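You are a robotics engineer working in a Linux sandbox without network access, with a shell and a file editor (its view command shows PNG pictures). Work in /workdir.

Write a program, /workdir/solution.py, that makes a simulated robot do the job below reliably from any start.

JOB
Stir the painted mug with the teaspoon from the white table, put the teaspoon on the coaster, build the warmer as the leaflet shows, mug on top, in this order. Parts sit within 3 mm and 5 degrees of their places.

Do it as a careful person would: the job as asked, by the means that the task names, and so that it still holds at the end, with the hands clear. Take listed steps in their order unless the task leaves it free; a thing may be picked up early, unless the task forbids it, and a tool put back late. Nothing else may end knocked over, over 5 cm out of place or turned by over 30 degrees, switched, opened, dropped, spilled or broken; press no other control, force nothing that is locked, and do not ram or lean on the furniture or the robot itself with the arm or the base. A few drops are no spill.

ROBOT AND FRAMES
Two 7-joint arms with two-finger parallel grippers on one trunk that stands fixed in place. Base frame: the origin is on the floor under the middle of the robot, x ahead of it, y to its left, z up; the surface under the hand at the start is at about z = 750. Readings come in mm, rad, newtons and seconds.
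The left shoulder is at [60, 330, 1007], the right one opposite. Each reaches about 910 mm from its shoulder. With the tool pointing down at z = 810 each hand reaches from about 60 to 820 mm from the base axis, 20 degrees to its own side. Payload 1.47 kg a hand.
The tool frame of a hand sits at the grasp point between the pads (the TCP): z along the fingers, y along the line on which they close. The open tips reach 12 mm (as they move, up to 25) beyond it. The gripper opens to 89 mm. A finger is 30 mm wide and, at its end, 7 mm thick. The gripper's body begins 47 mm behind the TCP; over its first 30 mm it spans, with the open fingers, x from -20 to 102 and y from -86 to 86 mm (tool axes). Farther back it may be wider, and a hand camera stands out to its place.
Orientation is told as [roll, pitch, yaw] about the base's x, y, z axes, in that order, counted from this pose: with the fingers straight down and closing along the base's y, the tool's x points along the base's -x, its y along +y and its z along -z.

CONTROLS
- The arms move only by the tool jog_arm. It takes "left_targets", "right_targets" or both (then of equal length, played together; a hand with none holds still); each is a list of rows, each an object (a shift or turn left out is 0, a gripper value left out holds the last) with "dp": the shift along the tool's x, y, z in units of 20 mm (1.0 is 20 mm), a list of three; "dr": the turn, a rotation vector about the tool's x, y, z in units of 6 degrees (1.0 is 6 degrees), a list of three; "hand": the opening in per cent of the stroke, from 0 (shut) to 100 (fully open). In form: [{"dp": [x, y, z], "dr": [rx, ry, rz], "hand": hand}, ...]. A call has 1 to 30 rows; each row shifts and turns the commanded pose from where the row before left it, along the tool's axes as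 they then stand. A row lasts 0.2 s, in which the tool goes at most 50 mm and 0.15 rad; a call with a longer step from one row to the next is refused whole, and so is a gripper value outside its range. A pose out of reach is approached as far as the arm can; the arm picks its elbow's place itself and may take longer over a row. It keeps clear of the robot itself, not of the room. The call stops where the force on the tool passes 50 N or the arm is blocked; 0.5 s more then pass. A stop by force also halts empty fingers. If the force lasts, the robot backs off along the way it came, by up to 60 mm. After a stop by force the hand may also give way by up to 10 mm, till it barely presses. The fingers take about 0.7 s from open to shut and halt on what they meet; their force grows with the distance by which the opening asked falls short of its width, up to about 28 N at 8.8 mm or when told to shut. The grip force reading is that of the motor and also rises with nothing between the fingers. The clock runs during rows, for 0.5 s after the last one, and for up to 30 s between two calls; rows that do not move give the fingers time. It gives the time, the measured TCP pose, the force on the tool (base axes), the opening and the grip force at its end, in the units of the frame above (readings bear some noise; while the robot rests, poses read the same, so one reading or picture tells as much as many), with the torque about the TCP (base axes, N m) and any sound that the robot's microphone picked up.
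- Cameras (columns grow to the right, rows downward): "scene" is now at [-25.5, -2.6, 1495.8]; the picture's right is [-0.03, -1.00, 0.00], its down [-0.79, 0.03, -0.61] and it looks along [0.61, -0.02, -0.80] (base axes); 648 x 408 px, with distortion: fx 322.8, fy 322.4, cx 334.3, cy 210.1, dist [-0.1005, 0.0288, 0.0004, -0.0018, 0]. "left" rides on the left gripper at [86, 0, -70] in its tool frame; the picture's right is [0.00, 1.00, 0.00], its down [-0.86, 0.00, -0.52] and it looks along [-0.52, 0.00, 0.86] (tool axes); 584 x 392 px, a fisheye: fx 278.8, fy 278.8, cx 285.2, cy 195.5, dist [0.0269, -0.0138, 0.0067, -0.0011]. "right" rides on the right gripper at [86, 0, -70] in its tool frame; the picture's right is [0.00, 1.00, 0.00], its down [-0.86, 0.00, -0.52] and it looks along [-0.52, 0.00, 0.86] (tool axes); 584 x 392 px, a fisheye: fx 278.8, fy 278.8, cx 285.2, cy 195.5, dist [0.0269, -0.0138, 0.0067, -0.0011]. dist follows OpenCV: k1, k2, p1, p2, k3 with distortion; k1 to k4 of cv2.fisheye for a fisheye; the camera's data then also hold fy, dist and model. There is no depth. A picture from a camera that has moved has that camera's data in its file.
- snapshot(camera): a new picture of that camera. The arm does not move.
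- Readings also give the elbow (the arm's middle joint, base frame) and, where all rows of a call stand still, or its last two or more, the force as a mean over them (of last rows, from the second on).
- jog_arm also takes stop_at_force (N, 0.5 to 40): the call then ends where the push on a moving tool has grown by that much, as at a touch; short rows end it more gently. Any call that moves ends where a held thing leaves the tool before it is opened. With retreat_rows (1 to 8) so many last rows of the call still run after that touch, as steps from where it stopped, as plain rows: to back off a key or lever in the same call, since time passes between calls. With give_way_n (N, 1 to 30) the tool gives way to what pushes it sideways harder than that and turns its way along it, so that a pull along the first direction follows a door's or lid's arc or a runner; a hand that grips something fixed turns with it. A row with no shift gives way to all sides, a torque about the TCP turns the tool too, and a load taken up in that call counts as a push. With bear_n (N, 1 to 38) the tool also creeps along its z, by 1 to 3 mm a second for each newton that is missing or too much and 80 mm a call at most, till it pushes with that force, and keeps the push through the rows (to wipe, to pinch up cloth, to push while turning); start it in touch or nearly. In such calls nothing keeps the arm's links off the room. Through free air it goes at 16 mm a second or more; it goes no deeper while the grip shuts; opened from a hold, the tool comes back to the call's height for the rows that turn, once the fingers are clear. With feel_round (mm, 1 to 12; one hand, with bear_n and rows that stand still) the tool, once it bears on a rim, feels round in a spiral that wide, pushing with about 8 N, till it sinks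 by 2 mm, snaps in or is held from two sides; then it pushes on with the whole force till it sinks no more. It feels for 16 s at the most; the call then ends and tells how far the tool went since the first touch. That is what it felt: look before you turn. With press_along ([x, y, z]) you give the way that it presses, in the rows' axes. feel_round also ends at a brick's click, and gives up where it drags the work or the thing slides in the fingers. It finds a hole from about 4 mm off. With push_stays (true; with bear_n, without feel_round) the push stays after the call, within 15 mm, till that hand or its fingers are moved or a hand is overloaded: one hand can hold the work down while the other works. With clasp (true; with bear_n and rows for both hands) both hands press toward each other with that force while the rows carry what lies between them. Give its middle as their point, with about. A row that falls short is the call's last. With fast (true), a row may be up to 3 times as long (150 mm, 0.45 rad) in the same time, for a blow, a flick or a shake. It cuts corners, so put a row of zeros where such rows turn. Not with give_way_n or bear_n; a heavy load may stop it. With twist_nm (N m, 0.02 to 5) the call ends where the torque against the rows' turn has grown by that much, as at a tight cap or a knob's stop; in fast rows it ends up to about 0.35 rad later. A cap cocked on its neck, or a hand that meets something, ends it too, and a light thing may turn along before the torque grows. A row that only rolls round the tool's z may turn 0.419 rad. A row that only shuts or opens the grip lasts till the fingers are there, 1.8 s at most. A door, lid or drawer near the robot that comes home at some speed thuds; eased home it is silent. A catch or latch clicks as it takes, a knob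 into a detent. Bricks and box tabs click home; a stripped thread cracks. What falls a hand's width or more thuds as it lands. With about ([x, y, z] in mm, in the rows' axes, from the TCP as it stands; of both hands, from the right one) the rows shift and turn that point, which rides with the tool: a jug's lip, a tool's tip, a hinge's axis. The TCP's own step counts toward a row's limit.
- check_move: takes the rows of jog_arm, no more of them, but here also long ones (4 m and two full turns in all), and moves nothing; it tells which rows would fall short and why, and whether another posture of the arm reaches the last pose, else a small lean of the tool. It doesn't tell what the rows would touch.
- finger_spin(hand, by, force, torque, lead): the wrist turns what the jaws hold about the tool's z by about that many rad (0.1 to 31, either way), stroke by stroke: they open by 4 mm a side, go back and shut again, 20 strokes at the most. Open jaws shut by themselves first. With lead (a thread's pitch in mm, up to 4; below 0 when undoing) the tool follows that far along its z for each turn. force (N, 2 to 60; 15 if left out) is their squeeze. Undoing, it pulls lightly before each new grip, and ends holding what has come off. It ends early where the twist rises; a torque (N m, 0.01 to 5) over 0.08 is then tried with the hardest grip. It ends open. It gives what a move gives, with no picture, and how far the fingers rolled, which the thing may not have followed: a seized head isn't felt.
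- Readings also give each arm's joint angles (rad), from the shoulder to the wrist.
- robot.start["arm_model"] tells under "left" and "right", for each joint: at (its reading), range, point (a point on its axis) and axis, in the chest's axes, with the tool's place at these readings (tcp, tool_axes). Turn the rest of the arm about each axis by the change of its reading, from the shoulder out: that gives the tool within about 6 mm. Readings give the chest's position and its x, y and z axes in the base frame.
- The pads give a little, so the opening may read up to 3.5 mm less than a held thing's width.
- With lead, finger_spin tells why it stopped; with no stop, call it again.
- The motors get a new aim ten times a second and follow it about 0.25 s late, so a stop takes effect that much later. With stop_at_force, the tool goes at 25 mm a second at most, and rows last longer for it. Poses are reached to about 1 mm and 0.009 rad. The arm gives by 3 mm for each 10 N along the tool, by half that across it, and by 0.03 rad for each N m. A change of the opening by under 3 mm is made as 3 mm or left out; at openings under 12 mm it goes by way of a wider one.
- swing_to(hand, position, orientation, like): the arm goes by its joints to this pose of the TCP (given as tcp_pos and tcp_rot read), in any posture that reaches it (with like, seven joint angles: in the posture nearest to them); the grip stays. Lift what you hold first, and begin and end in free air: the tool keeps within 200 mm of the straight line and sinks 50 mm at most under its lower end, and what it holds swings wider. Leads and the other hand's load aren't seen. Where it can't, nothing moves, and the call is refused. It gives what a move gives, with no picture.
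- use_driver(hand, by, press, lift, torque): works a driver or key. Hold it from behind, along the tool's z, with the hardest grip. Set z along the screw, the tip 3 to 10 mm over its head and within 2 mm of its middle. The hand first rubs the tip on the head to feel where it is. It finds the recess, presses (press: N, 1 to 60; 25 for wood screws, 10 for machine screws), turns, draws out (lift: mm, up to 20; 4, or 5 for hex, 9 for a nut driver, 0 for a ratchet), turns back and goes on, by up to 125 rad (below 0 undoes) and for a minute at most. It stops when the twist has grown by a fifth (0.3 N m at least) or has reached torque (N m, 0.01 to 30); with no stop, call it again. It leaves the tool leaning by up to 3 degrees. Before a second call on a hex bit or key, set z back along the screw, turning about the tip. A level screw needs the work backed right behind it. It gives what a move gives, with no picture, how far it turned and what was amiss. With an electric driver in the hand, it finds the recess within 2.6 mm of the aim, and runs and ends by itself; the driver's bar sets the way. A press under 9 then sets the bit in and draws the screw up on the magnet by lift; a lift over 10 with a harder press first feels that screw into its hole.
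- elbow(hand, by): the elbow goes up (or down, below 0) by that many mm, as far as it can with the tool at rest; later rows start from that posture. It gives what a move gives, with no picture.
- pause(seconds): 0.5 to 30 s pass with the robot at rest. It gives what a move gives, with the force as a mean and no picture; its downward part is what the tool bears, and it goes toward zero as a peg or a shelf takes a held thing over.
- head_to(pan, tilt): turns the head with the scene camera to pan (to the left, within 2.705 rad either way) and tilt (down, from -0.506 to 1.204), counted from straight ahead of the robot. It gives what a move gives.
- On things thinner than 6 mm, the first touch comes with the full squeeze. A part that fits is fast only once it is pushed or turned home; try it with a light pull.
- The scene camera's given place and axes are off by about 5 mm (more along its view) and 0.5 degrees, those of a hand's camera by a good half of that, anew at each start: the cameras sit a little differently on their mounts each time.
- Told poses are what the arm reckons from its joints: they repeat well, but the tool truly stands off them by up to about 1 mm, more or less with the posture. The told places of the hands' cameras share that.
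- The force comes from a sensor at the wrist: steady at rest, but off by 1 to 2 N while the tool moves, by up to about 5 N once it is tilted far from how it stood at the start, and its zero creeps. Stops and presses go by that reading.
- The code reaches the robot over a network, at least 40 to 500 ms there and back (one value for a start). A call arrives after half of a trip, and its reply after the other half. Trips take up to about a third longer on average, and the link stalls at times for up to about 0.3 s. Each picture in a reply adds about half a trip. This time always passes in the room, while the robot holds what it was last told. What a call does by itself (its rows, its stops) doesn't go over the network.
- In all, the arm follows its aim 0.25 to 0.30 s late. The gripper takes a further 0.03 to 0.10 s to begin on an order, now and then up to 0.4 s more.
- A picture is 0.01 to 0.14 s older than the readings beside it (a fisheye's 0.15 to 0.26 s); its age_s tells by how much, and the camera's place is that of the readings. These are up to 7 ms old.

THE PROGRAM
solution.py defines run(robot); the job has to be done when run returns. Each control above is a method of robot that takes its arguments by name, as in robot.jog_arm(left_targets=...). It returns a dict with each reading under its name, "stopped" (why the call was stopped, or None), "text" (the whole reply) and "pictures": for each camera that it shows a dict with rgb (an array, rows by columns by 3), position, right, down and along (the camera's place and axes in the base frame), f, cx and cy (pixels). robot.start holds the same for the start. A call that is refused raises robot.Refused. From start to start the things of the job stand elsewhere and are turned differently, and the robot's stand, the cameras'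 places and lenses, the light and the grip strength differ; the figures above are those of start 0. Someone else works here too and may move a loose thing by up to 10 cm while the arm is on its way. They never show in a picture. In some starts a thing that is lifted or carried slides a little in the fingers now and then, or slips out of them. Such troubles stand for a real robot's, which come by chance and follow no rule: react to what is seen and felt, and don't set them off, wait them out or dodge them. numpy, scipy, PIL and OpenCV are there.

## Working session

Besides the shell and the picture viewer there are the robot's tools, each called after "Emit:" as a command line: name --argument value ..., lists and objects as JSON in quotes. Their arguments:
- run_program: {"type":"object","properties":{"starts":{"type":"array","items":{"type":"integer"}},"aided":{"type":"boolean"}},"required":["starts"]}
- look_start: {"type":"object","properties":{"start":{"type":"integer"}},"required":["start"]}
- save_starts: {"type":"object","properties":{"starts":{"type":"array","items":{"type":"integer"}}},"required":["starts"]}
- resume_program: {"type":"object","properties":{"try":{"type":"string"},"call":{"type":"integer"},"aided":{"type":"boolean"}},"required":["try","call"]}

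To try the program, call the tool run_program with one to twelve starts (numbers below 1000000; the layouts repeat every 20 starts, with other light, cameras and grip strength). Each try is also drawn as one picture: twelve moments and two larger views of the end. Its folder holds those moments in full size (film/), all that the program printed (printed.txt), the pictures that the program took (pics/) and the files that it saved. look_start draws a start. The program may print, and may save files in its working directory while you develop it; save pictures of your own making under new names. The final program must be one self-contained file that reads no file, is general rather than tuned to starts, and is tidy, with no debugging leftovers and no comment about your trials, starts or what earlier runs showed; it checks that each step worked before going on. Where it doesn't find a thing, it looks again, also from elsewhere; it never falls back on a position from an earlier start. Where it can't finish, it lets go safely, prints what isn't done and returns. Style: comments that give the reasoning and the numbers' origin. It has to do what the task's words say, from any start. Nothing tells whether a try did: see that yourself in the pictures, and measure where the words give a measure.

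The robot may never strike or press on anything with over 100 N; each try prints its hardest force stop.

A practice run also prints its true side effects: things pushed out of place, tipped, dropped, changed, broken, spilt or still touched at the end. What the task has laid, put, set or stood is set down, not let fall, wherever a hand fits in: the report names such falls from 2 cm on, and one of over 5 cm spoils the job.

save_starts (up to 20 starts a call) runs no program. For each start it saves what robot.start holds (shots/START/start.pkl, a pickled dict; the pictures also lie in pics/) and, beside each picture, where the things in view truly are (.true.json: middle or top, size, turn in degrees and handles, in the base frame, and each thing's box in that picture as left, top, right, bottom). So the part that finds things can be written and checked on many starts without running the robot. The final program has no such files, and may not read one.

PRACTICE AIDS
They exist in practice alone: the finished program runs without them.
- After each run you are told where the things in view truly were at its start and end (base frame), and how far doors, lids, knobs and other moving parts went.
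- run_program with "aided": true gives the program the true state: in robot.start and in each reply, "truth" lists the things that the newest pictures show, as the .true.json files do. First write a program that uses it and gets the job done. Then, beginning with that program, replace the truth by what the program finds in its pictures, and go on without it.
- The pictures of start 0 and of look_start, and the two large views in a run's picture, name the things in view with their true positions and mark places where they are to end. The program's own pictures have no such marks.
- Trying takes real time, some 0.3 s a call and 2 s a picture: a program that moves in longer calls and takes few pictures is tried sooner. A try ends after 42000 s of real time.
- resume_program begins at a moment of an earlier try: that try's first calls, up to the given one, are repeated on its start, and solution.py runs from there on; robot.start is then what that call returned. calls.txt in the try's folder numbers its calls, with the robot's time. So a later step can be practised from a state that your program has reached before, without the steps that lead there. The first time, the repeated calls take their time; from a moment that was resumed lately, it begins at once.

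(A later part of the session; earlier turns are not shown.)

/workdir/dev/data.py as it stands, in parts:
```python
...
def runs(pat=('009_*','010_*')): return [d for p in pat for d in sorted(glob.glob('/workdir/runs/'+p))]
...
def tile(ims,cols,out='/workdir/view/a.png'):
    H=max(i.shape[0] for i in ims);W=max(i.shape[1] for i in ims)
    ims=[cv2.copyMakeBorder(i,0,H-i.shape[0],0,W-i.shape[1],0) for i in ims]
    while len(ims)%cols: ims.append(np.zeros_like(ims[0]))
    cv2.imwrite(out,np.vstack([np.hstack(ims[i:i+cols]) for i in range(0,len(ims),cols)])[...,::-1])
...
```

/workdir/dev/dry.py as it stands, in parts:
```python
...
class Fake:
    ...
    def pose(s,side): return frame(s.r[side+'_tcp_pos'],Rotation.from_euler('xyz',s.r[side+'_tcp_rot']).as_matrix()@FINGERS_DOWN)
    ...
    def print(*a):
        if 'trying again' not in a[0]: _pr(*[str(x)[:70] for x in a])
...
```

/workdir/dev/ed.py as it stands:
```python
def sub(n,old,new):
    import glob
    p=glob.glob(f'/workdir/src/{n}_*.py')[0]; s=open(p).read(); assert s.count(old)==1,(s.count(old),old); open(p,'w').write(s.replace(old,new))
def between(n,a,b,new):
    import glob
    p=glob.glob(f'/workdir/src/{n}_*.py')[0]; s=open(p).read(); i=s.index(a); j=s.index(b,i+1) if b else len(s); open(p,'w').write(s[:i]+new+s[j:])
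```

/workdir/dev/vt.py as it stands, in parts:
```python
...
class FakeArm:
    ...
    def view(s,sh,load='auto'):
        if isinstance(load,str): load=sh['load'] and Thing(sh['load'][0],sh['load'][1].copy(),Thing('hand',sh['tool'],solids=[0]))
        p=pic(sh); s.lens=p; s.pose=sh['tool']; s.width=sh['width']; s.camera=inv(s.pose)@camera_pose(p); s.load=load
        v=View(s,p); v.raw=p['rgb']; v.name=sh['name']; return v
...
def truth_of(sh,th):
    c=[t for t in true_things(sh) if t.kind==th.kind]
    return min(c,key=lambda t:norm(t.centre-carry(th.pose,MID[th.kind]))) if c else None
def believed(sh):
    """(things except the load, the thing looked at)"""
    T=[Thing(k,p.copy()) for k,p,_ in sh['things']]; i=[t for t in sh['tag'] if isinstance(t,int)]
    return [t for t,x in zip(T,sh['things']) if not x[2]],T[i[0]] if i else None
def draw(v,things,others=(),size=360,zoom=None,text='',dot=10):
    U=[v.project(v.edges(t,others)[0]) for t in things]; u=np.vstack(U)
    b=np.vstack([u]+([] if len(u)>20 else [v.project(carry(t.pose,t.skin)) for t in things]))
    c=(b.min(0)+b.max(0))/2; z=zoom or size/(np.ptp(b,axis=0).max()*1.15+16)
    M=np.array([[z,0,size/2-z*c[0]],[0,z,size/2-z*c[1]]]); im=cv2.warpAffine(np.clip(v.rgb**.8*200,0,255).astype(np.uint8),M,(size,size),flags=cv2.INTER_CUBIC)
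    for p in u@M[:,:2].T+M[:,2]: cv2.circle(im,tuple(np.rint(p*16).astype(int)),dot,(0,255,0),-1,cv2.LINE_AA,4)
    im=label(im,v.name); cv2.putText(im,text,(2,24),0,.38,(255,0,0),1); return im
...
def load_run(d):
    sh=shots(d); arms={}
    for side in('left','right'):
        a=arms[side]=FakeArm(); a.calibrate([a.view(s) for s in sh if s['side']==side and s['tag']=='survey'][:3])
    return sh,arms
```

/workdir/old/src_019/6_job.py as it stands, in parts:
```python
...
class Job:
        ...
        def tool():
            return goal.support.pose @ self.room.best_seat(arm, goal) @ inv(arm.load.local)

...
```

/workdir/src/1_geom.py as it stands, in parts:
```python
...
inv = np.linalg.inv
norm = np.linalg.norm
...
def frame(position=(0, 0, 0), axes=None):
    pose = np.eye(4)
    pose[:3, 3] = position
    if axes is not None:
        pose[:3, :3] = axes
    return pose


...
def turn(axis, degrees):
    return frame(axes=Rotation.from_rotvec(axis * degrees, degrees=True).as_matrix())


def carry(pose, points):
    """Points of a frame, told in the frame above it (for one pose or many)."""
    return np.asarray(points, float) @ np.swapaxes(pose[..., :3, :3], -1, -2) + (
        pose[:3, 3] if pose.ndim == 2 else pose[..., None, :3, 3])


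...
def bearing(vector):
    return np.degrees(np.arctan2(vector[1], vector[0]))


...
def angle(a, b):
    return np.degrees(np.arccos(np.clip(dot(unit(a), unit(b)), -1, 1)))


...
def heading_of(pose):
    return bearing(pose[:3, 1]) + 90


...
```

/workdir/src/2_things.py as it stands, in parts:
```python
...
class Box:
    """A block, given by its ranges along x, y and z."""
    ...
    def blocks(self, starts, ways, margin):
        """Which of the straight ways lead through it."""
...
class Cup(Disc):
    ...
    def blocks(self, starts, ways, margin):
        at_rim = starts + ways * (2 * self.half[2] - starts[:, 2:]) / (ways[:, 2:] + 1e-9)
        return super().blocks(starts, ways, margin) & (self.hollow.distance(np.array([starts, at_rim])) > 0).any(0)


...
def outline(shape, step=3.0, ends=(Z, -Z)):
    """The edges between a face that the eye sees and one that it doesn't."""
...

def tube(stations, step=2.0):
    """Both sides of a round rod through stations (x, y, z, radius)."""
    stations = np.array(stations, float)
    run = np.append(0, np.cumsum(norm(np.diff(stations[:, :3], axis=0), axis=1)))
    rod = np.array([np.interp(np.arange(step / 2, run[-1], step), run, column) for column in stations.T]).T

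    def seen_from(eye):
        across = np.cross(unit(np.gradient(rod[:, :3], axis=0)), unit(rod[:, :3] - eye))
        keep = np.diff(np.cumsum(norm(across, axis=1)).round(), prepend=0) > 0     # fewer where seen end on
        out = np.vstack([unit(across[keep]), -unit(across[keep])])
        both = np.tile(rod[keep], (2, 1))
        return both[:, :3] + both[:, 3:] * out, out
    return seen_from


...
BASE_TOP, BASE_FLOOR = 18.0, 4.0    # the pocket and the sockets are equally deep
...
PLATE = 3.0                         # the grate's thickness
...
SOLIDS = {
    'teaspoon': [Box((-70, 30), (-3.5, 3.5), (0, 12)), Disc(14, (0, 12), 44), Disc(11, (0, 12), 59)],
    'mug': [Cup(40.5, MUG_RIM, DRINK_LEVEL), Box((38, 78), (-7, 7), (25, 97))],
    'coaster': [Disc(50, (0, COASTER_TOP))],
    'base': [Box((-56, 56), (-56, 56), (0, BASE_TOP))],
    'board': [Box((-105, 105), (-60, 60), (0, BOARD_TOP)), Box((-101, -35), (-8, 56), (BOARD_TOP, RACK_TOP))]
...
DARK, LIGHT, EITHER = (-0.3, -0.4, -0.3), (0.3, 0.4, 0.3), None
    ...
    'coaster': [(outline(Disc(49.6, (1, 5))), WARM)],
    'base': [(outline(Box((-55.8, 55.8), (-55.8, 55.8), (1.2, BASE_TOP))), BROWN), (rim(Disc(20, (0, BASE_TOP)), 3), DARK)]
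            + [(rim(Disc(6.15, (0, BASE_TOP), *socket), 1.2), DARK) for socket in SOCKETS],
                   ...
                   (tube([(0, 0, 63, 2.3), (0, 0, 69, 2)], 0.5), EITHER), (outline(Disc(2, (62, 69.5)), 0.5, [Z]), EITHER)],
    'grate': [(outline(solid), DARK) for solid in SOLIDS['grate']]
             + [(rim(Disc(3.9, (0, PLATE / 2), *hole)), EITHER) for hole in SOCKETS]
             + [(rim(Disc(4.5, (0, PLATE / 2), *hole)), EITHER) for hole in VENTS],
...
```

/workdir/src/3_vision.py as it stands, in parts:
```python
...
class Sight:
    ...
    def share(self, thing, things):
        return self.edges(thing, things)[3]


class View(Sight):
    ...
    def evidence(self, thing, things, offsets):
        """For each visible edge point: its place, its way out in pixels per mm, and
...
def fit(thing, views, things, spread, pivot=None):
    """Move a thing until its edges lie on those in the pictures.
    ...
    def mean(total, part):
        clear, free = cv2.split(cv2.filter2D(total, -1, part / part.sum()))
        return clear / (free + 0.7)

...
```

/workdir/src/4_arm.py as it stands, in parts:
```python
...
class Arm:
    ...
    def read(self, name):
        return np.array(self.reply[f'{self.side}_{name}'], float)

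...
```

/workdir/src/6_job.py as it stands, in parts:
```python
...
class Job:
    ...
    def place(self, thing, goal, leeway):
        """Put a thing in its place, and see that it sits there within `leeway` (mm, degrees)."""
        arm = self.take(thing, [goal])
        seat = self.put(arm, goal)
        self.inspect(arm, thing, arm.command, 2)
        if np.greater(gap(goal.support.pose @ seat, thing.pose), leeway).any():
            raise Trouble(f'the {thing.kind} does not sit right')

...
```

```bash
cd /workdir; cat dev/short.py dev/inject.py dev/faults.py
```

```text
STIR_TURNS=1; _SHORT=True; spokes_=spokes; spokes=lambda n: spokes_(1 if n==6 else n)
# practice only: let the load go at some row of the next travel (_DROP[0] = share of the way)
_DROP=[None]; _RNG=[]
@_wrap(Job,'__init__')
def _(old,s,robot): old(s,robot); _RNG[:]=[np.random.default_rng(int(robot.start['pictures']['left']['rgb'].sum()))]
@_wrap(Arm,'jog')
def _(old,s,poses,touch=None,**more):
    if _DROP[0] is None or s.load is None or len(poses)<9 or touch: return old(s,poses,touch,**more)
    k=int(_DROP[0]*(len(poses)-2)); _DROP[0]=None; poses=poses[:k+4]; rows=s.rows(poses); rows[s.side+'_targets'][k]['hand']=(s.width+4)/.89
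    log('INJECT',s.load.kind,k); s.reply=s.call('jog_arm',**rows); s.command=poses[-1]; s.set_opening(0); log('DID NOT FALL'); return False
# practice only: in each job, drop the spoon (in the mug or on the way) and two legs, once each
_CASE={}
@_wrap(Job,'pick_up')
def _(old,s,arm,th,hold,grip,views):
    old(s,arm,th,hold,grip,views); log('HELD',hold,arm.width)
    if th in _CASE: return
    _CASE[th]=1
    if th in (s.legs[0],s.legs[3]): _DROP[0]=_RNG[0].uniform(.25,1)
    if th is s.grate and _RNG[0].random()<.4: _DROP[0]=_RNG[0].uniform(.1,.6)
    if th is s.light and _RNG[0].random()<.4: _DROP[0]=_RNG[0].uniform(0,.2)
    if th is s.spoon and _RNG[0].random()<.7:
        s.bring(arm,s.dip,95); arm.rise(-_RNG[0].uniform(60,95)); a=arm.load; arm.load=None; arm.set_opening(14); arm.rise(40); arm.load=a; log('INJECT spoon in mug'); arm.set_opening(0)
```

```bash
cd /workdir && cp -r src old/src_020 && for s in 119 121; do echo == $s; dev/M 020 $s | awk '/PUT grate/{p=1} p' | grep -v '^ *[0-9]* [lr] ' | cut -c1-150 | head -70; done
```

```text
== 119
PUT grate 1
LOC base 0.94 share 0.29 [571.4 -38.4 750.3] moved 1.0 0.2 err [0.4 -1.4 0.3] tilt 0/0 dyaw 0.0
LOC grate 0.68 share 0.91 [571.4 -39.1 816.3] moved 0.8 0.3 err [0.4 -1.2 0.3] tilt 0/0 dyaw -0.1
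PLAN mug grate right 126 0
LOC mug 0.87 share 1.00 [434.8 54.5 749.8] moved 1.4 0.3 err [-0.1 -0.6 0.3] tilt 0/0 dyaw 0.2
LOC mug 0.81 share 1.00 [435. 54.8 750.1] moved 0.5 0.4 err [0. -0.4 0.6] tilt 0/0 dyaw 0.6
HELD mug 79.9
grip mug 0.68 0.65 [0. 0. 0.] 0.0 err [0.9 -0.7 0.8] tilt 0/0 dyaw 0.3
LOC base 0.95 share 0.26 [571.7 -35.4 750.2] moved 3.0 0.3 err [0.7 1.6 0.2] tilt 0/0 dyaw -0.3
LOC grate 0.62 share 0.90 [572.5 -36.4 815.2] moved 1.4 1.7 err [1.6 1.8 -0.8] tilt 1/0 dyaw -0.2
grip mug 0.64 0.61 [0. 0. 0.] 0.0 err [0.4 -0.7 0.9] tilt 1/1 dyaw 0.0
LOC grate 0.65 share 0.41 [571. -37.1 815.6] moved 1.8 1.6 err [0.2 1. -0.4] tilt 2/0 dyaw 0.4
aim 0.65 [-0.6 0.3 0.] 0.4
PUT mug 1
LOC base 0.93 share 0.28 [571.9 -39.2 750.3] moved 3.9 0.2 err [0.9 -2.2 0.3] tilt 0/0 dyaw -0.1
LOC grate 0.52 share 0.54 [572.7 -37.7 816.3] moved 3.4 2.5 err [0.9 -0.9 0.3] tilt 2/0 dyaw -0.6
LOC mug 0.74 share 1.00 [568.5 -34.3 819.8] moved 5.3 0.5 err [-1.1 0.5 0.9] tilt 2/0 dyaw -0.1
PRINT the mug does not sit right; trying again
PLAN mug grate right -84 -1
LOC base 0.93 share 0.10 [571.5 -36.3 750.3] moved 3.0 0.0 err [0.5 0.7 0.3] tilt 0/0 dyaw -0.0
LOC grate 0.67 share 0.40 [571.8 -36.2 816.1] moved 1.5 1.1 err [-0.1 0.7 0.1] tilt 1/0 dyaw -0.1
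LOC mug 0.92 share 1.00 [570.1 -33.7 818.7] moved 2.8 0.5 err [-0.5 1.1 -0.2] tilt 1/0 dyaw -0.1
LOC mug 0.78 share 1.00 [570. -33.5 819.] moved 0.4 0.5 err [-0.7 1.3 0.1] tilt 1/0 dyaw -0.6
HELD mug 79.9
grip mug 0.63 0.60 [0. 0. 0.] 0.0 err [-0.5 -0.1 0.7] tilt 1/1 dyaw -0.1
LOC base 0.96 share 0.26 [571.6 -35.5 750.1] moved 0.8 0.3 err [0.6 1.5 0.1] tilt 0/0 dyaw -0.3
LOC grate 0.64 share 0.89 [572.9 -35.7 814.6] moved 1.7 2.0 ERR [2.1 2.4 -2.4] tilt 2/0 dyaw -0.0
SLID mug 0.39 0.65 [-0. -0.1 -6.] 0.2 err [0.1 -0. -0.2] tilt 2/2 dyaw 0.1
LOC grate 0.63 share 0.39 [571.1 -36.7 815.5] moved 2.2 0.7 err [0.4 1.5 -1.5] tilt 2/0 dyaw 0.5
aim 0.67 [0.6 -0.1 0.] 0.2
PUT mug 1
LOC base 0.93 share 0.28 [571.8 -39. 750.2] moved 3.5 0.2 err [0.8 -2. 0.2] tilt 0/0 dyaw -0.1
LOC grate 0.58 share 0.53 [572.3 -37.7 816.1] moved 2.5 2.7 err [1.6 -0.8 0.1] tilt 2/0 dyaw -0.5
LOC mug 0.71 share 1.00 [568.7 -35.7 819.4] moved 4.4 0.1 err [-1.4 -0. 0.5] tilt 2/0 dyaw -0.3
PRINT the mug does not sit right; trying again
PLAN mug grate right -83 -1
LOC base 0.93 share 0.10 [571.5 -36.6 750.2] moved 2.4 0.2 err [0.5 0.4 0.2] tilt 0/0 dyaw 0.0
LOC grate 0.66 share 0.39 [571.4 -36.7 816.1] moved 1.6 1.1 err [0.5 0.1 0.1] tilt 1/0 dyaw -0.0
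LOC mug 0.93 share 1.00 [570.2 -35.5 818.7] moved 2.7 0.2 err [-0.8 0.2 -0.2] tilt 1/0 dyaw -0.1
LOC mug 0.78 share 1.00 [570. -34.9 819.] moved 0.7 0.6 err [-1.2 0.8 0.1] tilt 1/0 dyaw -0.6
HELD mug 79.9
grip mug 0.63 0.61 [-0. 0. 0.] 0.0 err [0.1 0.7 0.9] tilt 1/0 dyaw 0.1
LOC base 0.96 share 0.26 [571.7 -35.4 750.1] moved 1.2 0.3 err [0.7 1.6 0.1] tilt 0/0 dyaw -0.3
LOC grate 0.64 share 0.89 [573.1 -35.3 814.7] moved 2.0 2.0 ERR [2.2 1.8 -2.3] tilt 1/0 dyaw 0.4
grip mug 0.62 0.59 [0. 0. 0.] 0.0 err [-0.1 0.1 0.2] tilt 1/2 dyaw 0.5
LOC grate 0.64 share 0.38 [571.2 -36. 815.4] moved 2.1 1.1 err [0.5 1.1 -1.6] tilt 2/0 dyaw 1.0
aim 0.64 [0.8 0.4 -0.1] 0.5
PUT mug 1
LOC base 0.92 share 0.29 [571.9 -39.5 750.1] moved 4.1 0.2 err [0.9 -2.5 0.1] tilt 0/0 dyaw -0.0
LOC grate 0.56 share 0.54 [572.3 -37.4 816.2] moved 2.7 2.1 err [1.4 -0.5 0.2] tilt 1/0 dyaw -0.2
LOC mug 0.77 share 1.00 [569.8 -36.5 819.8] moved 3.0 0.3 err [-0.9 -0.3 1.] tilt 1/0 dyaw 0.1
PRINT the mug does not sit right; trying again
PLAN mug grate right -83 -1
LOC base 0.93 share 0.10 [571.6 -36.7 750.1] moved 2.7 0.0 err [0.6 0.3 0.1] tilt 0/0 dyaw -0.1
LOC grate 0.70 share 0.37 [571.5 -36.9 816.] moved 2.2 0.8 err [0.5 0.1 0.] tilt 1/0 dyaw -0.0
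LOC mug 0.92 share 1.00 [570.7 -36.5 819.] moved 2.0 0.3 err [-0.7 -0.3 0.3] tilt 1/0 dyaw -0.0
LOC mug 0.80 share 1.00 [570.5 -36.2 819.2] moved 0.4 0.7 err [-0.7 0. 0.5] tilt 1/0 dyaw 0.7
HELD mug 79.9
grip mug 0.69 0.65 [0. 0. -0.] 0.0 err [0.3 0.1 1.] tilt 1/0 dyaw 1.0
LOC base 0.97 share 0.26 [571.7 -35.6 750.] moved 1.2 0.3 err [0.7 1.4 0.] tilt 0/0 dyaw -0.4
LOC grate 0.61 share 0.88 [572.1 -35.7 815.] moved 1.1 1.5 err [1.1 1.4 -1.] tilt 1/0 dyaw -0.0
grip mug 0.66 0.62 [0. 0. -0.] 0.0 err [-0.2 0.2 0.5] tilt 1/1 dyaw 1.1
LOC grate 0.64 share 0.39 [570.8 -36.2 815.7] moved 1.5 1.5 err [0. 0.9 -0.3] tilt 2/0 dyaw 0.7
aim 0.66 [-0.1 0.7 0.] 0.6
PUT mug 1
LOC base 0.95 share 0.28 [571.9 -39.1 750.1] moved 3.6 0.3 err [0.9 -2.1 0.1] tilt 0/0 dyaw -0.1
LOC grate 0.56 share 0.55 [572. -37.8 816.4] moved 2.1 3.0 err [1.2 -1. 0.3] tilt 2/0 dyaw -0.4
LOC mug 0.64 share 1.00 [567.9 -32.8 819.7] moved 7.3 9.4 ERR [-4.4 -0.4 0.8] tilt 2/0 dyaw -9.7
PRINT the mug does not sit right; trying again
PLAN mug grate right 267 -1
== 121
PUT grate 1
LOC base 0.99 share 0.18 [574.3 -48.3 750.] moved 1.6 0.2 err [1.3 -1.3 -0.] tilt 0/0 dyaw -0.1
LOC grate 0.64 share 0.93 [572.9 -49. 816.1] moved 1.6 0.5 err [-0. -0.9 0.1] tilt 1/0 dyaw -0.3
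PLAN mug grate left 211 12
LOC mug 0.88 share 1.00 [441.8 116.8 750.3] moved 0.4 0.8 err [-0.2 -0.5 0.8] tilt 0/0 dyaw -0.7
LOC mug 0.87 share 1.00 [441.6 116.6 750.4] moved 0.3 0.4 err [-0.3 -0.9 0.9] tilt 0/0 dyaw -0.3
HELD mug 79.9
grip mug 0.76 0.75 [0. -0. 0.] 0.0 err [-0.7 -1.8 0.] tilt 1/0 dyaw -0.5
LOC base 0.99 share 0.12 [574.4 -48.2 750.] moved 0.1 0.5 err [1.4 -1.2 -0.] tilt 0/0 dyaw -0.6
LOC grate 0.60 share 0.87 [575.7 -47.7 814.6] moved 3.3 3.9 ERR [3.4 0.5 -1.5] tilt 4/0 dyaw -0.6
grip mug 0.70 0.68 [-0. 0. 0.] 0.0 err [0.3 -1.2 0.4] tilt 4/4 dyaw -0.5
LOC grate 0.68 share 0.35 [572.7 -47.9 815.3] moved 3.1 1.1 err [0.2 0.3 -0.7] tilt 4/0 dyaw 0.3
aim 0.69 [-0.6 -0.2 0.2] 0.5
PUT mug 1
LOC base 0.89 share 0.29 [572.8 -49.5 749.9] moved 2.0 0.6 err [-0.2 -2.5 -0.1] tilt 0/0 dyaw 0.0
LOC grate 0.67 share 0.52 [572.4 -49.2 815.2] moved 1.0 2.6 err [-0.6 -1.3 -0.8] tilt 1/0 dyaw -0.1
LOC mug 0.72 share 1.00 [575.6 -46.2 818.9] moved 3.7 0.4 err [0.3 -1.1 0.1] tilt 1/0 dyaw 0.5
PRINT the mug does not sit right; trying again
PLAN mug grate right -78 -1
MISS base 0.00 share 0.00 [572.8 -49.5 749.9] moved 0.0 0.0 err [-0.2 -2.5 -0.1] tilt 0/0 dyaw 0.0
LOC grate 0.73 share 0.30 [573.6 -46.9 815.4] moved 2.6 0.3 err [0.5 1. -0.6] tilt 1/0 dyaw -0.4
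LOC mug 0.92 share 1.00 [575.7 -45.2 818.7] moved 1.7 0.0 err [0.4 -0. -0.] tilt 1/0 dyaw 0.2
LOC mug 0.83 share 1.00 [575.7 -45.4 818.8] moved 0.2 0.6 err [0.5 -0.2 0.] tilt 1/0 dyaw 0.7
HELD mug 79.9
grip mug 0.60 0.57 [0. 0. 0.] 0.0 err [-0.1 0.1 0.4] tilt 1/0 dyaw 0.3
LOC base 0.93 share 0.29 [575. -45.6 749.9] moved 4.5 0.6 err [2. 1.4 -0.1] tilt 0/0 dyaw -0.5
LOC grate 0.62 share 0.88 [575.9 -46.1 813.8] moved 3.5 2.0 ERR [2. 2. -3.2] tilt 1/0 dyaw -0.3
grip mug 0.58 0.56 [0. 0. 0.] 0.0 err [-0.4 1.1 -0.2] tilt 2/2 dyaw -0.3
LOC grate 0.62 share 0.39 [573.3 -47.3 814.7] moved 3.0 1.1 err [-0.5 0.8 -2.3] tilt 2/0 dyaw 0.3
aim 0.63 [1.1 -0.1 -0.] 0.0
PUT mug 1
LOC base 0.89 share 0.28 [575.3 -49.8 750.] moved 4.3 0.4 ERR [2.3 -2.8 0.] tilt 0/0 dyaw -0.1
LOC grate 0.57 share 0.52 [574.8 -48. 815.9] moved 3.6 2.9 err [2. -0.2 -0.1] tilt 1/0 dyaw -0.2
LOC mug 0.75 share 1.00 [573. -46.6 819.6] moved 2.8 0.2 err [-0.2 -0.4 0.7] tilt 1/0 dyaw -0.4
PRINT the mug does not sit right; trying again
PLAN mug grate right -78 -1
LOC base 0.93 share 0.09 [574.6 -46.7 750.] moved 3.3 0.4 err [1.6 0.3 -0.] tilt 0/0 dyaw -0.6
LOC grate 0.70 share 0.38 [573.9 -46.7 815.8] moved 1.9 1.1 err [1. 1.1 -0.2] tilt 1/0 dyaw 0.1
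LOC mug 0.91 share 1.00 [574.2 -45.7 818.7] moved 2.4 0.1 err [0.3 0.4 -0.2] tilt 1/0 dyaw -0.2
LOC mug 0.79 share 1.00 [573.9 -45.4 818.9] moved 0.5 0.9 err [0.2 0.7 0.1] tilt 1/0 dyaw 0.6
HELD mug 79.9
grip mug 0.63 0.62 [0. 0. 0.] 0.0 err [-0.1 0.1 0.] tilt 1/0 dyaw 0.1
LOC base 0.96 share 0.26 [575.2 -45.7 749.9] moved 1.1 0.0 err [1.2 1.3 -0.1] tilt 0/0 dyaw -0.6
LOC grate 0.64 share 0.88 [576.5 -46.3 814.3] moved 2.5 2.1 ERR [2.7 1.8 -2.7] tilt 1/0 dyaw -0.4
grip mug 0.60 0.59 [-0. -0. -0.] 0.0 err [-0.1 0.6 -0.4] tilt 2/2 dyaw 0.4
LOC grate 0.63 share 0.38 [572.9 -48.1 815.2] moved 4.1 1.2 err [-0.7 -0. -1.8] tilt 2/0 dyaw -0.9
aim 0.60 [1.6 0.5 0.] 1.2
PUT mug 1
LOC base 0.85 share 0.20 [572. -45.7 750.6] moved 3.2 0.4 err [-2. 1.3 0.6] tilt 0/0 dyaw -0.2
LOC grate 0.57 share 0.61 [573.1 -45.6 817.1] moved 3.4 2.4 err [-1. 1.9 1.1] tilt 4/0 dyaw 0.1
LOC mug 0.59 share 1.00 [575.6 -53.6 819.1] moved 7.6 0.1 err [0.4 -1.2 -0.7] tilt 4/0 dyaw -0.0
PRINT the mug does not sit right; trying again
PLAN mug grate right 102 -4
MISS base 0.00 share 0.00 [572. -45.7 750.6] moved 0.0 0.0 err [-2. 1.3 0.6] tilt 0/0 dyaw -0.2
LOC grate 0.78 share 0.32 [572.9 -46.7 817.2] moved 1.1 0.5 err [-1.2 0.8 1.2] tilt 3/0 dyaw 0.4
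LOC mug 0.85 share 1.00 [574.8 -53.3 817.9] moved 1.9 0.4 err [-0.4 -1.2 -1.8] tilt 3/0 dyaw -0.1
LOC mug 0.63 share 1.00 [575.9 -55. 817.3] moved 2.1 1.0 ERR [1.1 -2.9 -2.4] tilt 3/0 dyaw -1.1
HELD mug 79.9
grip mug 0.60 0.58 [0. -0. 0.] 0.0 err [-0.7 1.5 -2.3] tilt 3/7 dyaw 0.8
LOC base 0.94 share 0.26 [574.9 -45.8 750.5] moved 2.9 0.4 err [1.9 1.2 0.5] tilt 0/0 dyaw -0.6
LOC grate 0.58 share 0.91 [575.8 -46.6 816.4] moved 0.8 1.4 err [1.9 0.9 -0.6] tilt 3/0 dyaw 0.6
grip mug 0.53 0.50 [0. 0. 0.] 0.0 err [-0.3 -1.9 -2.3] tilt 3/2 dyaw 0.7
LOC grate 0.65 share 0.38 [573.2 -47.6 816.5] moved 2.8 1.3 err [-0.9 -0.2 -0.5] tilt 2/0 dyaw 0.3
aim 0.52 [2.7 -0.2 0.1] 2.5
PUT mug 1
LOC base 0.84 share 0.20 [571.5 -45.5 751.1] moved 3.5 0.8 err [-1.5 1.5 1.1] tilt 0/0 dyaw 0.1
LOC grate 0.59 share 0.59 [572.6 -45.6 817.2] moved 2.9 1.0 err [-1.5 2. 1.1] tilt 3/0 dyaw -0.2
LOC mug 0.61 share 1.00 [572.2 -46.5 818.9] moved 1.7 0.3 err [-0.9 -1.4 -0.7] tilt 3/0 dyaw -0.5
END
```

```bash
cd /workdir && cat dev/data.py && cat > /tmp/m1.py <<'E'
exec(open('/workdir/dev/vt.py').read())
def lev(P,z): return frame((*P[:2,3],z))@turn(Z,bearing(P[:3,0]))
for d in runs('016')+runs('020'):
    sh,arms=load_run(d)
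    groups=[];cur=[]
    for s in sh:
        if s['tag']=='survey': continue
        T,th=believed(s)
        mug=[t for t in T if t.kind=='mug']
        if mug and mug[0].place[2]>800 and th is mug[0] and 'last_look' not in s['tag']: cur.append(s)
        elif cur: groups.append(cur);cur=[]
    if cur: groups.append(cur)
    for g in groups[:3]:
        V=[arms[s['side']].view(s) for s in g]; out=[]
        for vs in [[v] for v in V]+[V[:2]]:
            T,mug=believed(g[0]); gr=[t for t in T if t.kind=='grate'][0]
            tm,tg=truth_of(g[0],mug),truth_of(g[0],gr)
            if tg is None: tg=gr
            mug.pose=lev(mug.pose,819); gr.pose=lev(gr.pose,816)
            a=fit(mug,vs,T,(3,3,1,0,0,5)); b=fit(gr,vs,T,(3,3,0.3,0,0,3))
            out.append(f'{(mug.place-gr.place)[:2].round(1)} {a:.2f} {b:.2f}')
        print(d[-3:],'T',(tm.place-tg.place)[:2].round(1),' | '.join(out),[(round(heading_of(v.tool)),round(90-angle(v.tool[:3,0],Z))) for v in V])
E
python3 /tmp/m1.py | sed 's/  */ /g'
```

```text
import pickle,glob,os,cv2,numpy as np
NAMES={'teaspoon':'teaspoon','mug':'painted mug','coaster':'coaster','base':'warmer base','board':'warmer board','tea light':'tea light','leg':'warmer leg','grate':'warmer grate'}
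def runs(pat=('009_*','010_*')): return [d for p in pat for d in sorted(glob.glob('/workdir/runs/'+p))]
def shots(d):
    sh=pickle.load(open(d+'/shots.pkl','rb'))
    fs=[f for f in sorted(glob.glob(d+'/pics/*.png')) if 'scene' not in f and '/000_' not in f]
    for s,f in zip(sh,fs): s['file']=f; s['name']=d.split('/')[-1].replace('start','')+'/'+os.path.basename(f)[:5]
    return sh[:len(fs)]
def pic(s): return dict(s['pic'],rgb=cv2.imread(s['file'])[...,::-1].copy())
def tile(ims,cols,out='/workdir/view/a.png'):
    H=max(i.shape[0] for i in ims);W=max(i.shape[1] for i in ims)
    ims=[cv2.copyMakeBorder(i,0,H-i.shape[0],0,W-i.shape[1],0) for i in ims]
    while len(ims)%cols: ims.append(np.zeros_like(ims[0]))
    cv2.imwrite(out,np.vstack([np.hstack(ims[i:i+cols]) for i in range(0,len(ims),cols)])[...,::-1])
def label(im,t): im=np.ascontiguousarray(im); cv2.putText(im,t,(2,11),0,.38,(255,255,0),1); return im
```

```bash
cd /workdir && sed -i "s/runs('016')+runs('020')/runs(['016_*','020_*'])/" /tmp/m1.py && python3 /tmp/m1.py | sed 's/  */ /g'
```

```text
100 T [-1.5 0. ] [-1.1 0.1] 0.88 0.82 | [-1.1 0.1] 0.88 0.82 [(15, 12)]
101 T [-0.8 1.1] [-0.9 0.1] 0.87 0.80 | [-0.9 0.1] 0.87 0.80 [(-78, 12)]
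102 T [ 0.7 -0.9] [ 1.4 -1.1] 0.88 0.82 | [ 1.3 -0.7] 0.89 0.71 | [ 1.5 -0.9] 0.88 0.72 [(-36, 12), (9, 0)]
102 T [-0.3 1.1] [0.8 1. ] 0.87 0.71 | [0.8 1. ] 0.87 0.71 [(9, 0)]
103 T [-1.8 -0.1] [-1.1 -0.6] 0.82 0.76 | [-1.1 -0.6] 0.82 0.76 [(32, 12)]
106 T [-0.7 -0.5] [-1.2 -0.2] 0.94 0.69 | [-1.2 -0.2] 0.94 0.69 [(267, 0)]
107 T [ 1.2 -0. ] [0.1 0.8] 0.90 0.75 | [0.1 0.8] 0.90 0.75 [(98, 0)]
112 T [ 1.5 -0.4] [0.9 0.3] 0.87 0.78 | [0.9 0.3] 0.87 0.78 [(-28, 24)]
114 T [ 1.4 -1.1] [-0.8 -1. ] 0.88 0.65 | [-0.8 -1. ] 0.88 0.65 [(-39, 24)]
119 T [-0.9 1.4] [-0.6 0.9] 0.94 0.72 | [-1.7 1.9] 0.69 0.62 | [-0.7 1. ] 0.93 0.71 | [-1.2 1.2] 0.79 0.50 [(-69, 0), (-53, 48), (-69, 0)]
119 T [0.7 0.4] [ 0.4 -0.5] 0.94 0.73 | [-0.7 0.3] 0.68 0.62 | [ 0.5 -0.5] 0.94 0.71 | [-0.3 -0.2] 0.79 0.54 [(-83, 0), (-53, 48), (-68, 0)]
119 T [0.7 0.4] [-0.1 -0.5] 0.91 0.75 | [-1.2 0.3] 0.68 0.61 | [ 0. -0.3] 0.92 0.71 | [-0.5 -0.3] 0.78 0.53 [(-67, 0), (-52, 48), (-67, 0)]
121 T [2.2 2.1] [2.2 0.5] 0.85 0.82 | [3.1 2. ] 0.64 0.62 | [1.6 0.3] 0.92 0.72 | [2.6 1.2] 0.74 0.65 [(-77, 12), (253, 48), (-62, 0)]
121 T [1.2 1.1] [ 0.9 -0.3] 0.92 0.72 | [-0.5 0.6] 0.67 0.59 | [ 0.9 -0.4] 0.92 0.72 | [ 0.2 -0.2] 0.78 0.54 [(-78, 0), (-48, 48), (-63, 0)]
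121 T [ 0.8 -2.1] [ 1.3 -1.2] 0.89 0.74 | [ 1.9 -2.6] 0.65 0.61 | [ 1.3 -1. ] 0.90 0.78 | [ 1.8 -2.6] 0.75 0.53 [(103, 0), (103, 48), (102, 0)]
123 T [ 0.1 -0.8] [ 0.2 -0.3] 0.87 0.75 | [-0.3 -0.1] 0.82 0.73 | [-0. -0.3] 0.84 0.73 [(91, 24), (1, 12)]
124 T [ 2.9 -2.2] [ 2. -1.5] 0.85 0.76 | [ 1.3 -3. ] 0.68 0.67 | [ 1.7 -1.2] 0.81 0.78 | [ 3.3 -1.7] 0.76 0.47 [(97, 0), (82, 48), (98, 12)]
124 T [1.7 1.4] [1.5 0.5] 0.90 0.73 | [1. 1.7] 0.65 0.76 | [1.4 0.5] 0.86 0.76 | [1. 0.3] 0.76 0.60 [(-69, 0), (-54, 48), (-55, 12)]
124 T [1.7 2.4] [1.5 1.1] 0.87 0.77 | [-3.1 0.9] 0.72 0.51 | [1.5 1.1] 0.87 0.75 | [-0. 2.6] 0.76 0.39 [(-69, 12), (-24, 48), (-55, 12)]
125 T [-1.6 -2.5] [-1.4 -1.5] 0.90 0.76 | [-1.5 -3.6] 0.64 0.58 | [-1.3 -1.6] 0.89 0.75 | [-1.4 -1.7] 0.77 0.56 [(88, 0), (88, 48), (88, 0)]
125 T [ 2.3 -3.5] [ 1.6 -3. ] 0.87 0.73 | [ 1.6 -4.5] 0.69 0.68 | [ 1.4 -2.6] 0.86 0.68 | [ 1.7 -3.1] 0.90 0.79 | [ 1.8 -3. ] 0.77 0.61 [(87, 0), (87, 48), (-3, 0), (90, 0)]
125 T [-1. -0.5] [-0.4 0.6] 0.89 0.77 | [-0.6 -1.6] 0.65 0.65 | [-0.4 0.4] 0.89 0.75 | [-0.6 0.4] 0.77 0.61 [(88, 0), (73, 48), (87, 0)]
```

```bash
cd /workdir; cat > /tmp/m2.py <<'E'
exec(open('/workdir/dev/vt.py').read())
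def lev(P,z): return frame((*P[:2,3],z))@turn(Z,bearing(P[:3,0]))
R=collections.defaultdict(list)
for d in runs(['016_*','020_*']):
    sh,arms=load_run(d); n=collections.Counter()
    for s in sh:
        if s['tag']=='survey' or 'last_look' in s['tag']: continue
        T,th=believed(s)
        if th is None or th.kind not in('grate','base') or n[th.kind]>4: continue
        t=truth_of(s,th)
        if t is None or t.tilt>1 or norm(t.place-th.place)>6: continue
        n[th.kind]+=1
        v=arms[s['side']].view(s); th.pose=lev(th.pose,min((750,766,816),key=lambda z:abs(z-t.place[2])))
        if v.share(th,T)<.6: continue
        fit(th,[v],T,(3,3,0,0,0,3))
        off=np.arange(-3,3.1,.25); P,out,S=v.evidence(th,T,off); w=S**3; o=(w@off)/(w.sum(1)+1e-9)/norm(out,axis=1); ok=S.max(1)>1.5
        own=carry(inv(th.pose),P)
        for p,x,k in zip(own,o,ok):
            r=max(abs(p[0]),abs(p[1]))
            key=('hole' if r>35 else 'mid') if r<50 else ('x' if abs(p[0])>abs(p[1]) else 'y%.0f'%abs(p[1]))+' z%.0f'%p[2]
            R[th.kind,key].append(x if k else np.nan)
for k in sorted(R):
    a=np.array(R[k])
    if len(a)>200: print(k,len(a),'ok %.2f'%np.isfinite(a).mean(),np.nanpercentile(a,[16,50,84]).round(2))
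E
python3 /tmp/m2.py
```

```text
('base', 'hole') 7394 ok 0.94 [-0.34 -0.06  0.2 ]
('base', 'mid') 1389 ok 0.90 [-0.52 -0.05  0.6 ]
('base', 'x z1') 579 ok 0.94 [-0.9  -0.41 -0.09]
('base', 'x z18') 4508 ok 0.94 [-0.39 -0.14  0.14]
('base', 'y56 z1') 747 ok 0.94 [-0.89 -0.5  -0.08]
('base', 'y56 z18') 4467 ok 0.93 [-0.37 -0.14  0.23]
('grate', 'hole') 1292 ok 0.90 [-1.73 -0.25  0.5 ]
('grate', 'mid') 3458 ok 0.97 [-0.27  0.19  0.63]
('grate', 'x z0') 563 ok 0.78 [-0.96 -0.43  0.52]
('grate', 'x z3') 3105 ok 0.99 [-0.72 -0.37 -0.07]
('grate', 'y52 z0') 1804 ok 0.72 [-1.68 -0.86  0.39]
('grate', 'y52 z18') 579 ok 0.33 [-1.06 -0.57  0.73]
('grate', 'y55 z0') 1171 ok 0.71 [-2.55 -1.84 -0.24]
('grate', 'y55 z18') 1910 ok 0.93 [-0.75 -0.37  0.04]
('grate', 'y55 z3') 3099 ok 0.88 [-0.61  0.44  1.86]
```

```bash
cd /workdir && cat > /tmp/e.py <<'E'
exec(open('dev/ed.py').read())
sub(2,'''def tube(stations''','''def silhouette(*shapes):
    """The outline of several shapes together, without what lies before or behind another."""
    edges = [outline(shape) for shape in shapes]

    def seen_from(eye):
        points, out = map(np.vstack, zip(*(edge(eye) for edge in edges)))
        rays = points + out - eye
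        free = ~np.any([shape.blocks(eye + 2 * rays, -2 * rays, 0) for shape in shapes], axis=0)
        return points[free], out[free]
    return seen_from


def tube(stations''')
sub(2,"""[(outline(solid), DARK) for solid in SOLIDS['grate']]
""","""[(silhouette(Box((-54.6, 54.6), (-54.6, 54.6), (0, PLATE)),
                          *[Box((-29.6, 29.6), (52.4 * y, 54.6 * y), (0, 18)) for y in (1, -1)]), DARK)]
""")
sub(2,"Box((-55.8, 55.8), (-55.8, 55.8), (1.2, BASE_TOP))","Box((-55.7, 55.7), (-55.7, 55.7), (1.8, BASE_TOP))")
E
python3 /tmp/e.py; python3 /tmp/m2.py; python3 /tmp/m1.py | sed 's/  */ /g' | cut -d'|' -f1,3
```

```text
('base', 'hole') 7400 ok 0.94 [-0.34 -0.07  0.2 ]
('base', 'mid') 1393 ok 0.90 [-0.52 -0.05  0.58]
('base', 'x z18') 4541 ok 0.94 [-0.29 -0.04  0.24]
('base', 'x z2') 589 ok 0.94 [-0.81 -0.29 -0.  ]
('base', 'y56 z18') 4377 ok 0.94 [-0.28 -0.05  0.31]
('base', 'y56 z2') 737 ok 0.94 [-0.8  -0.37  0.03]
('grate', 'hole') 1286 ok 0.91 [-1.7  -0.24  0.52]
('grate', 'mid') 3458 ok 0.97 [-0.25  0.19  0.61]
('grate', 'x z0') 567 ok 0.78 [-0.65 -0.12  0.44]
('grate', 'x z3') 3151 ok 0.99 [-0.36 -0.01  0.3 ]
('grate', 'y55 z0') 1125 ok 0.76 [-2.42 -1.81  0.01]
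('grate', 'y55 z18') 1812 ok 0.97 [-0.44 -0.03  0.35]
('grate', 'y55 z3') 1414 ok 0.98 [-0.46  0.01  0.41]
100 T [-1.5 0. ] [-1.4 0. ] 0.88 0.92 
101 T [-0.8 1.1] [-1. 0.4] 0.87 0.90 
102 T [ 0.7 -0.9] [ 1.3 -1. ] 0.88 0.92 | [ 1.2 -0.9] 0.88 0.89 [(-36, 12), (9, 0)]
102 T [-0.3 1.1] [0.4 0.9] 0.87 0.90 
103 T [-1.8 -0.1] [-1.4 -0.7] 0.82 0.85 
106 T [-0.7 -0.5] [-1.2 0.2] 0.94 0.81 
107 T [ 1.2 -0. ] [0.2 0.3] 0.90 0.96 
112 T [ 1.5 -0.4] [1.2 0.1] 0.87 0.92 
114 T [ 1.4 -1.1] [-0.6 -1.2] 0.88 0.87 
119 T [-0.9 1.4] [-0.8 1.3] 0.94 0.97 | [-0.8 1.4] 0.93 0.97 
119 T [0.7 0.4] [ 0.4 -0.1] 0.94 0.93 | [0.3 0. ] 0.94 0.92 
119 T [0.7 0.4] [-0.2 -0.1] 0.91 0.96 | [-0.2 0.1] 0.92 0.91 
121 T [2.2 2.1] [2.1 0.9] 0.85 0.90 | [1.5 0.8] 0.92 0.92 
121 T [1.2 1.1] [0.8 0.1] 0.92 0.92 | [0.8 0.1] 0.92 0.92 
121 T [ 0.8 -2.1] [ 1.4 -1.7] 0.89 0.88 | [ 1.4 -1.4] 0.90 0.90 
123 T [ 0.1 -0.8] [0.2 0.1] 0.87 0.87 | [-0.2 0. ] 0.84 0.89 [(91, 24), (1, 12)]
124 T [ 2.9 -2.2] [ 2.1 -2. ] 0.85 0.92 | [ 1.8 -1.6] 0.81 0.90 
124 T [1.7 1.4] [1.3 0.9] 0.90 0.95 | [1.3 0.8] 0.86 0.89 
124 T [1.7 2.4] [1.4 1.4] 0.87 0.89 | [1.4 1.4] 0.87 0.89 
125 T [-1.6 -2.5] [-1.4 -2. ] 0.90 0.88 | [-1.4 -2.1] 0.89 0.89 
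125 T [ 2.3 -3.5] [ 1.7 -3.4] 0.87 0.94 | [ 1. -2.7] 0.86 0.91 
125 T [-1. -0.5] [-0.4 0.2] 0.89 0.91 | [-0.4 -0.1] 0.89 0.88 
```

```bash
cd /workdir && cat > /tmp/m3.py <<'E'
exec(open('/workdir/dev/vt.py').read())
def lev(P,z): return frame((*P[:2,3],z))@turn(Z,bearing(P[:3,0]))
ims=[]
for d in runs(['016_*','020_*']):
    sh,arms=load_run(d)
    for s in sh:
        if s['tag']=='survey' or 'last_look' in s['tag']: continue
        T,th=believed(s)
        if th is None or th.kind!='grate': continue
        t=truth_of(s,th)
        if t is None or t.tilt>1 or norm(t.place-th.place)>6: continue
        v=arms[s['side']].view(s); th.pose=lev(th.pose,min((750,766,816),key=lambda z:abs(z-t.place[2])))
        e=carry(inv(th.pose),v.pose[:3,3])
        if abs(e[1])<85: continue
        sc=fit(th,[v],T,(3,3,0,0,0,3)); ims.append(draw(v,[th],T,size=520,text='%.2f'%sc)); break
    if len(ims)==4: break
tile(ims,2)
E
python3 /tmp/m3.py
```

```text
(no output)
```

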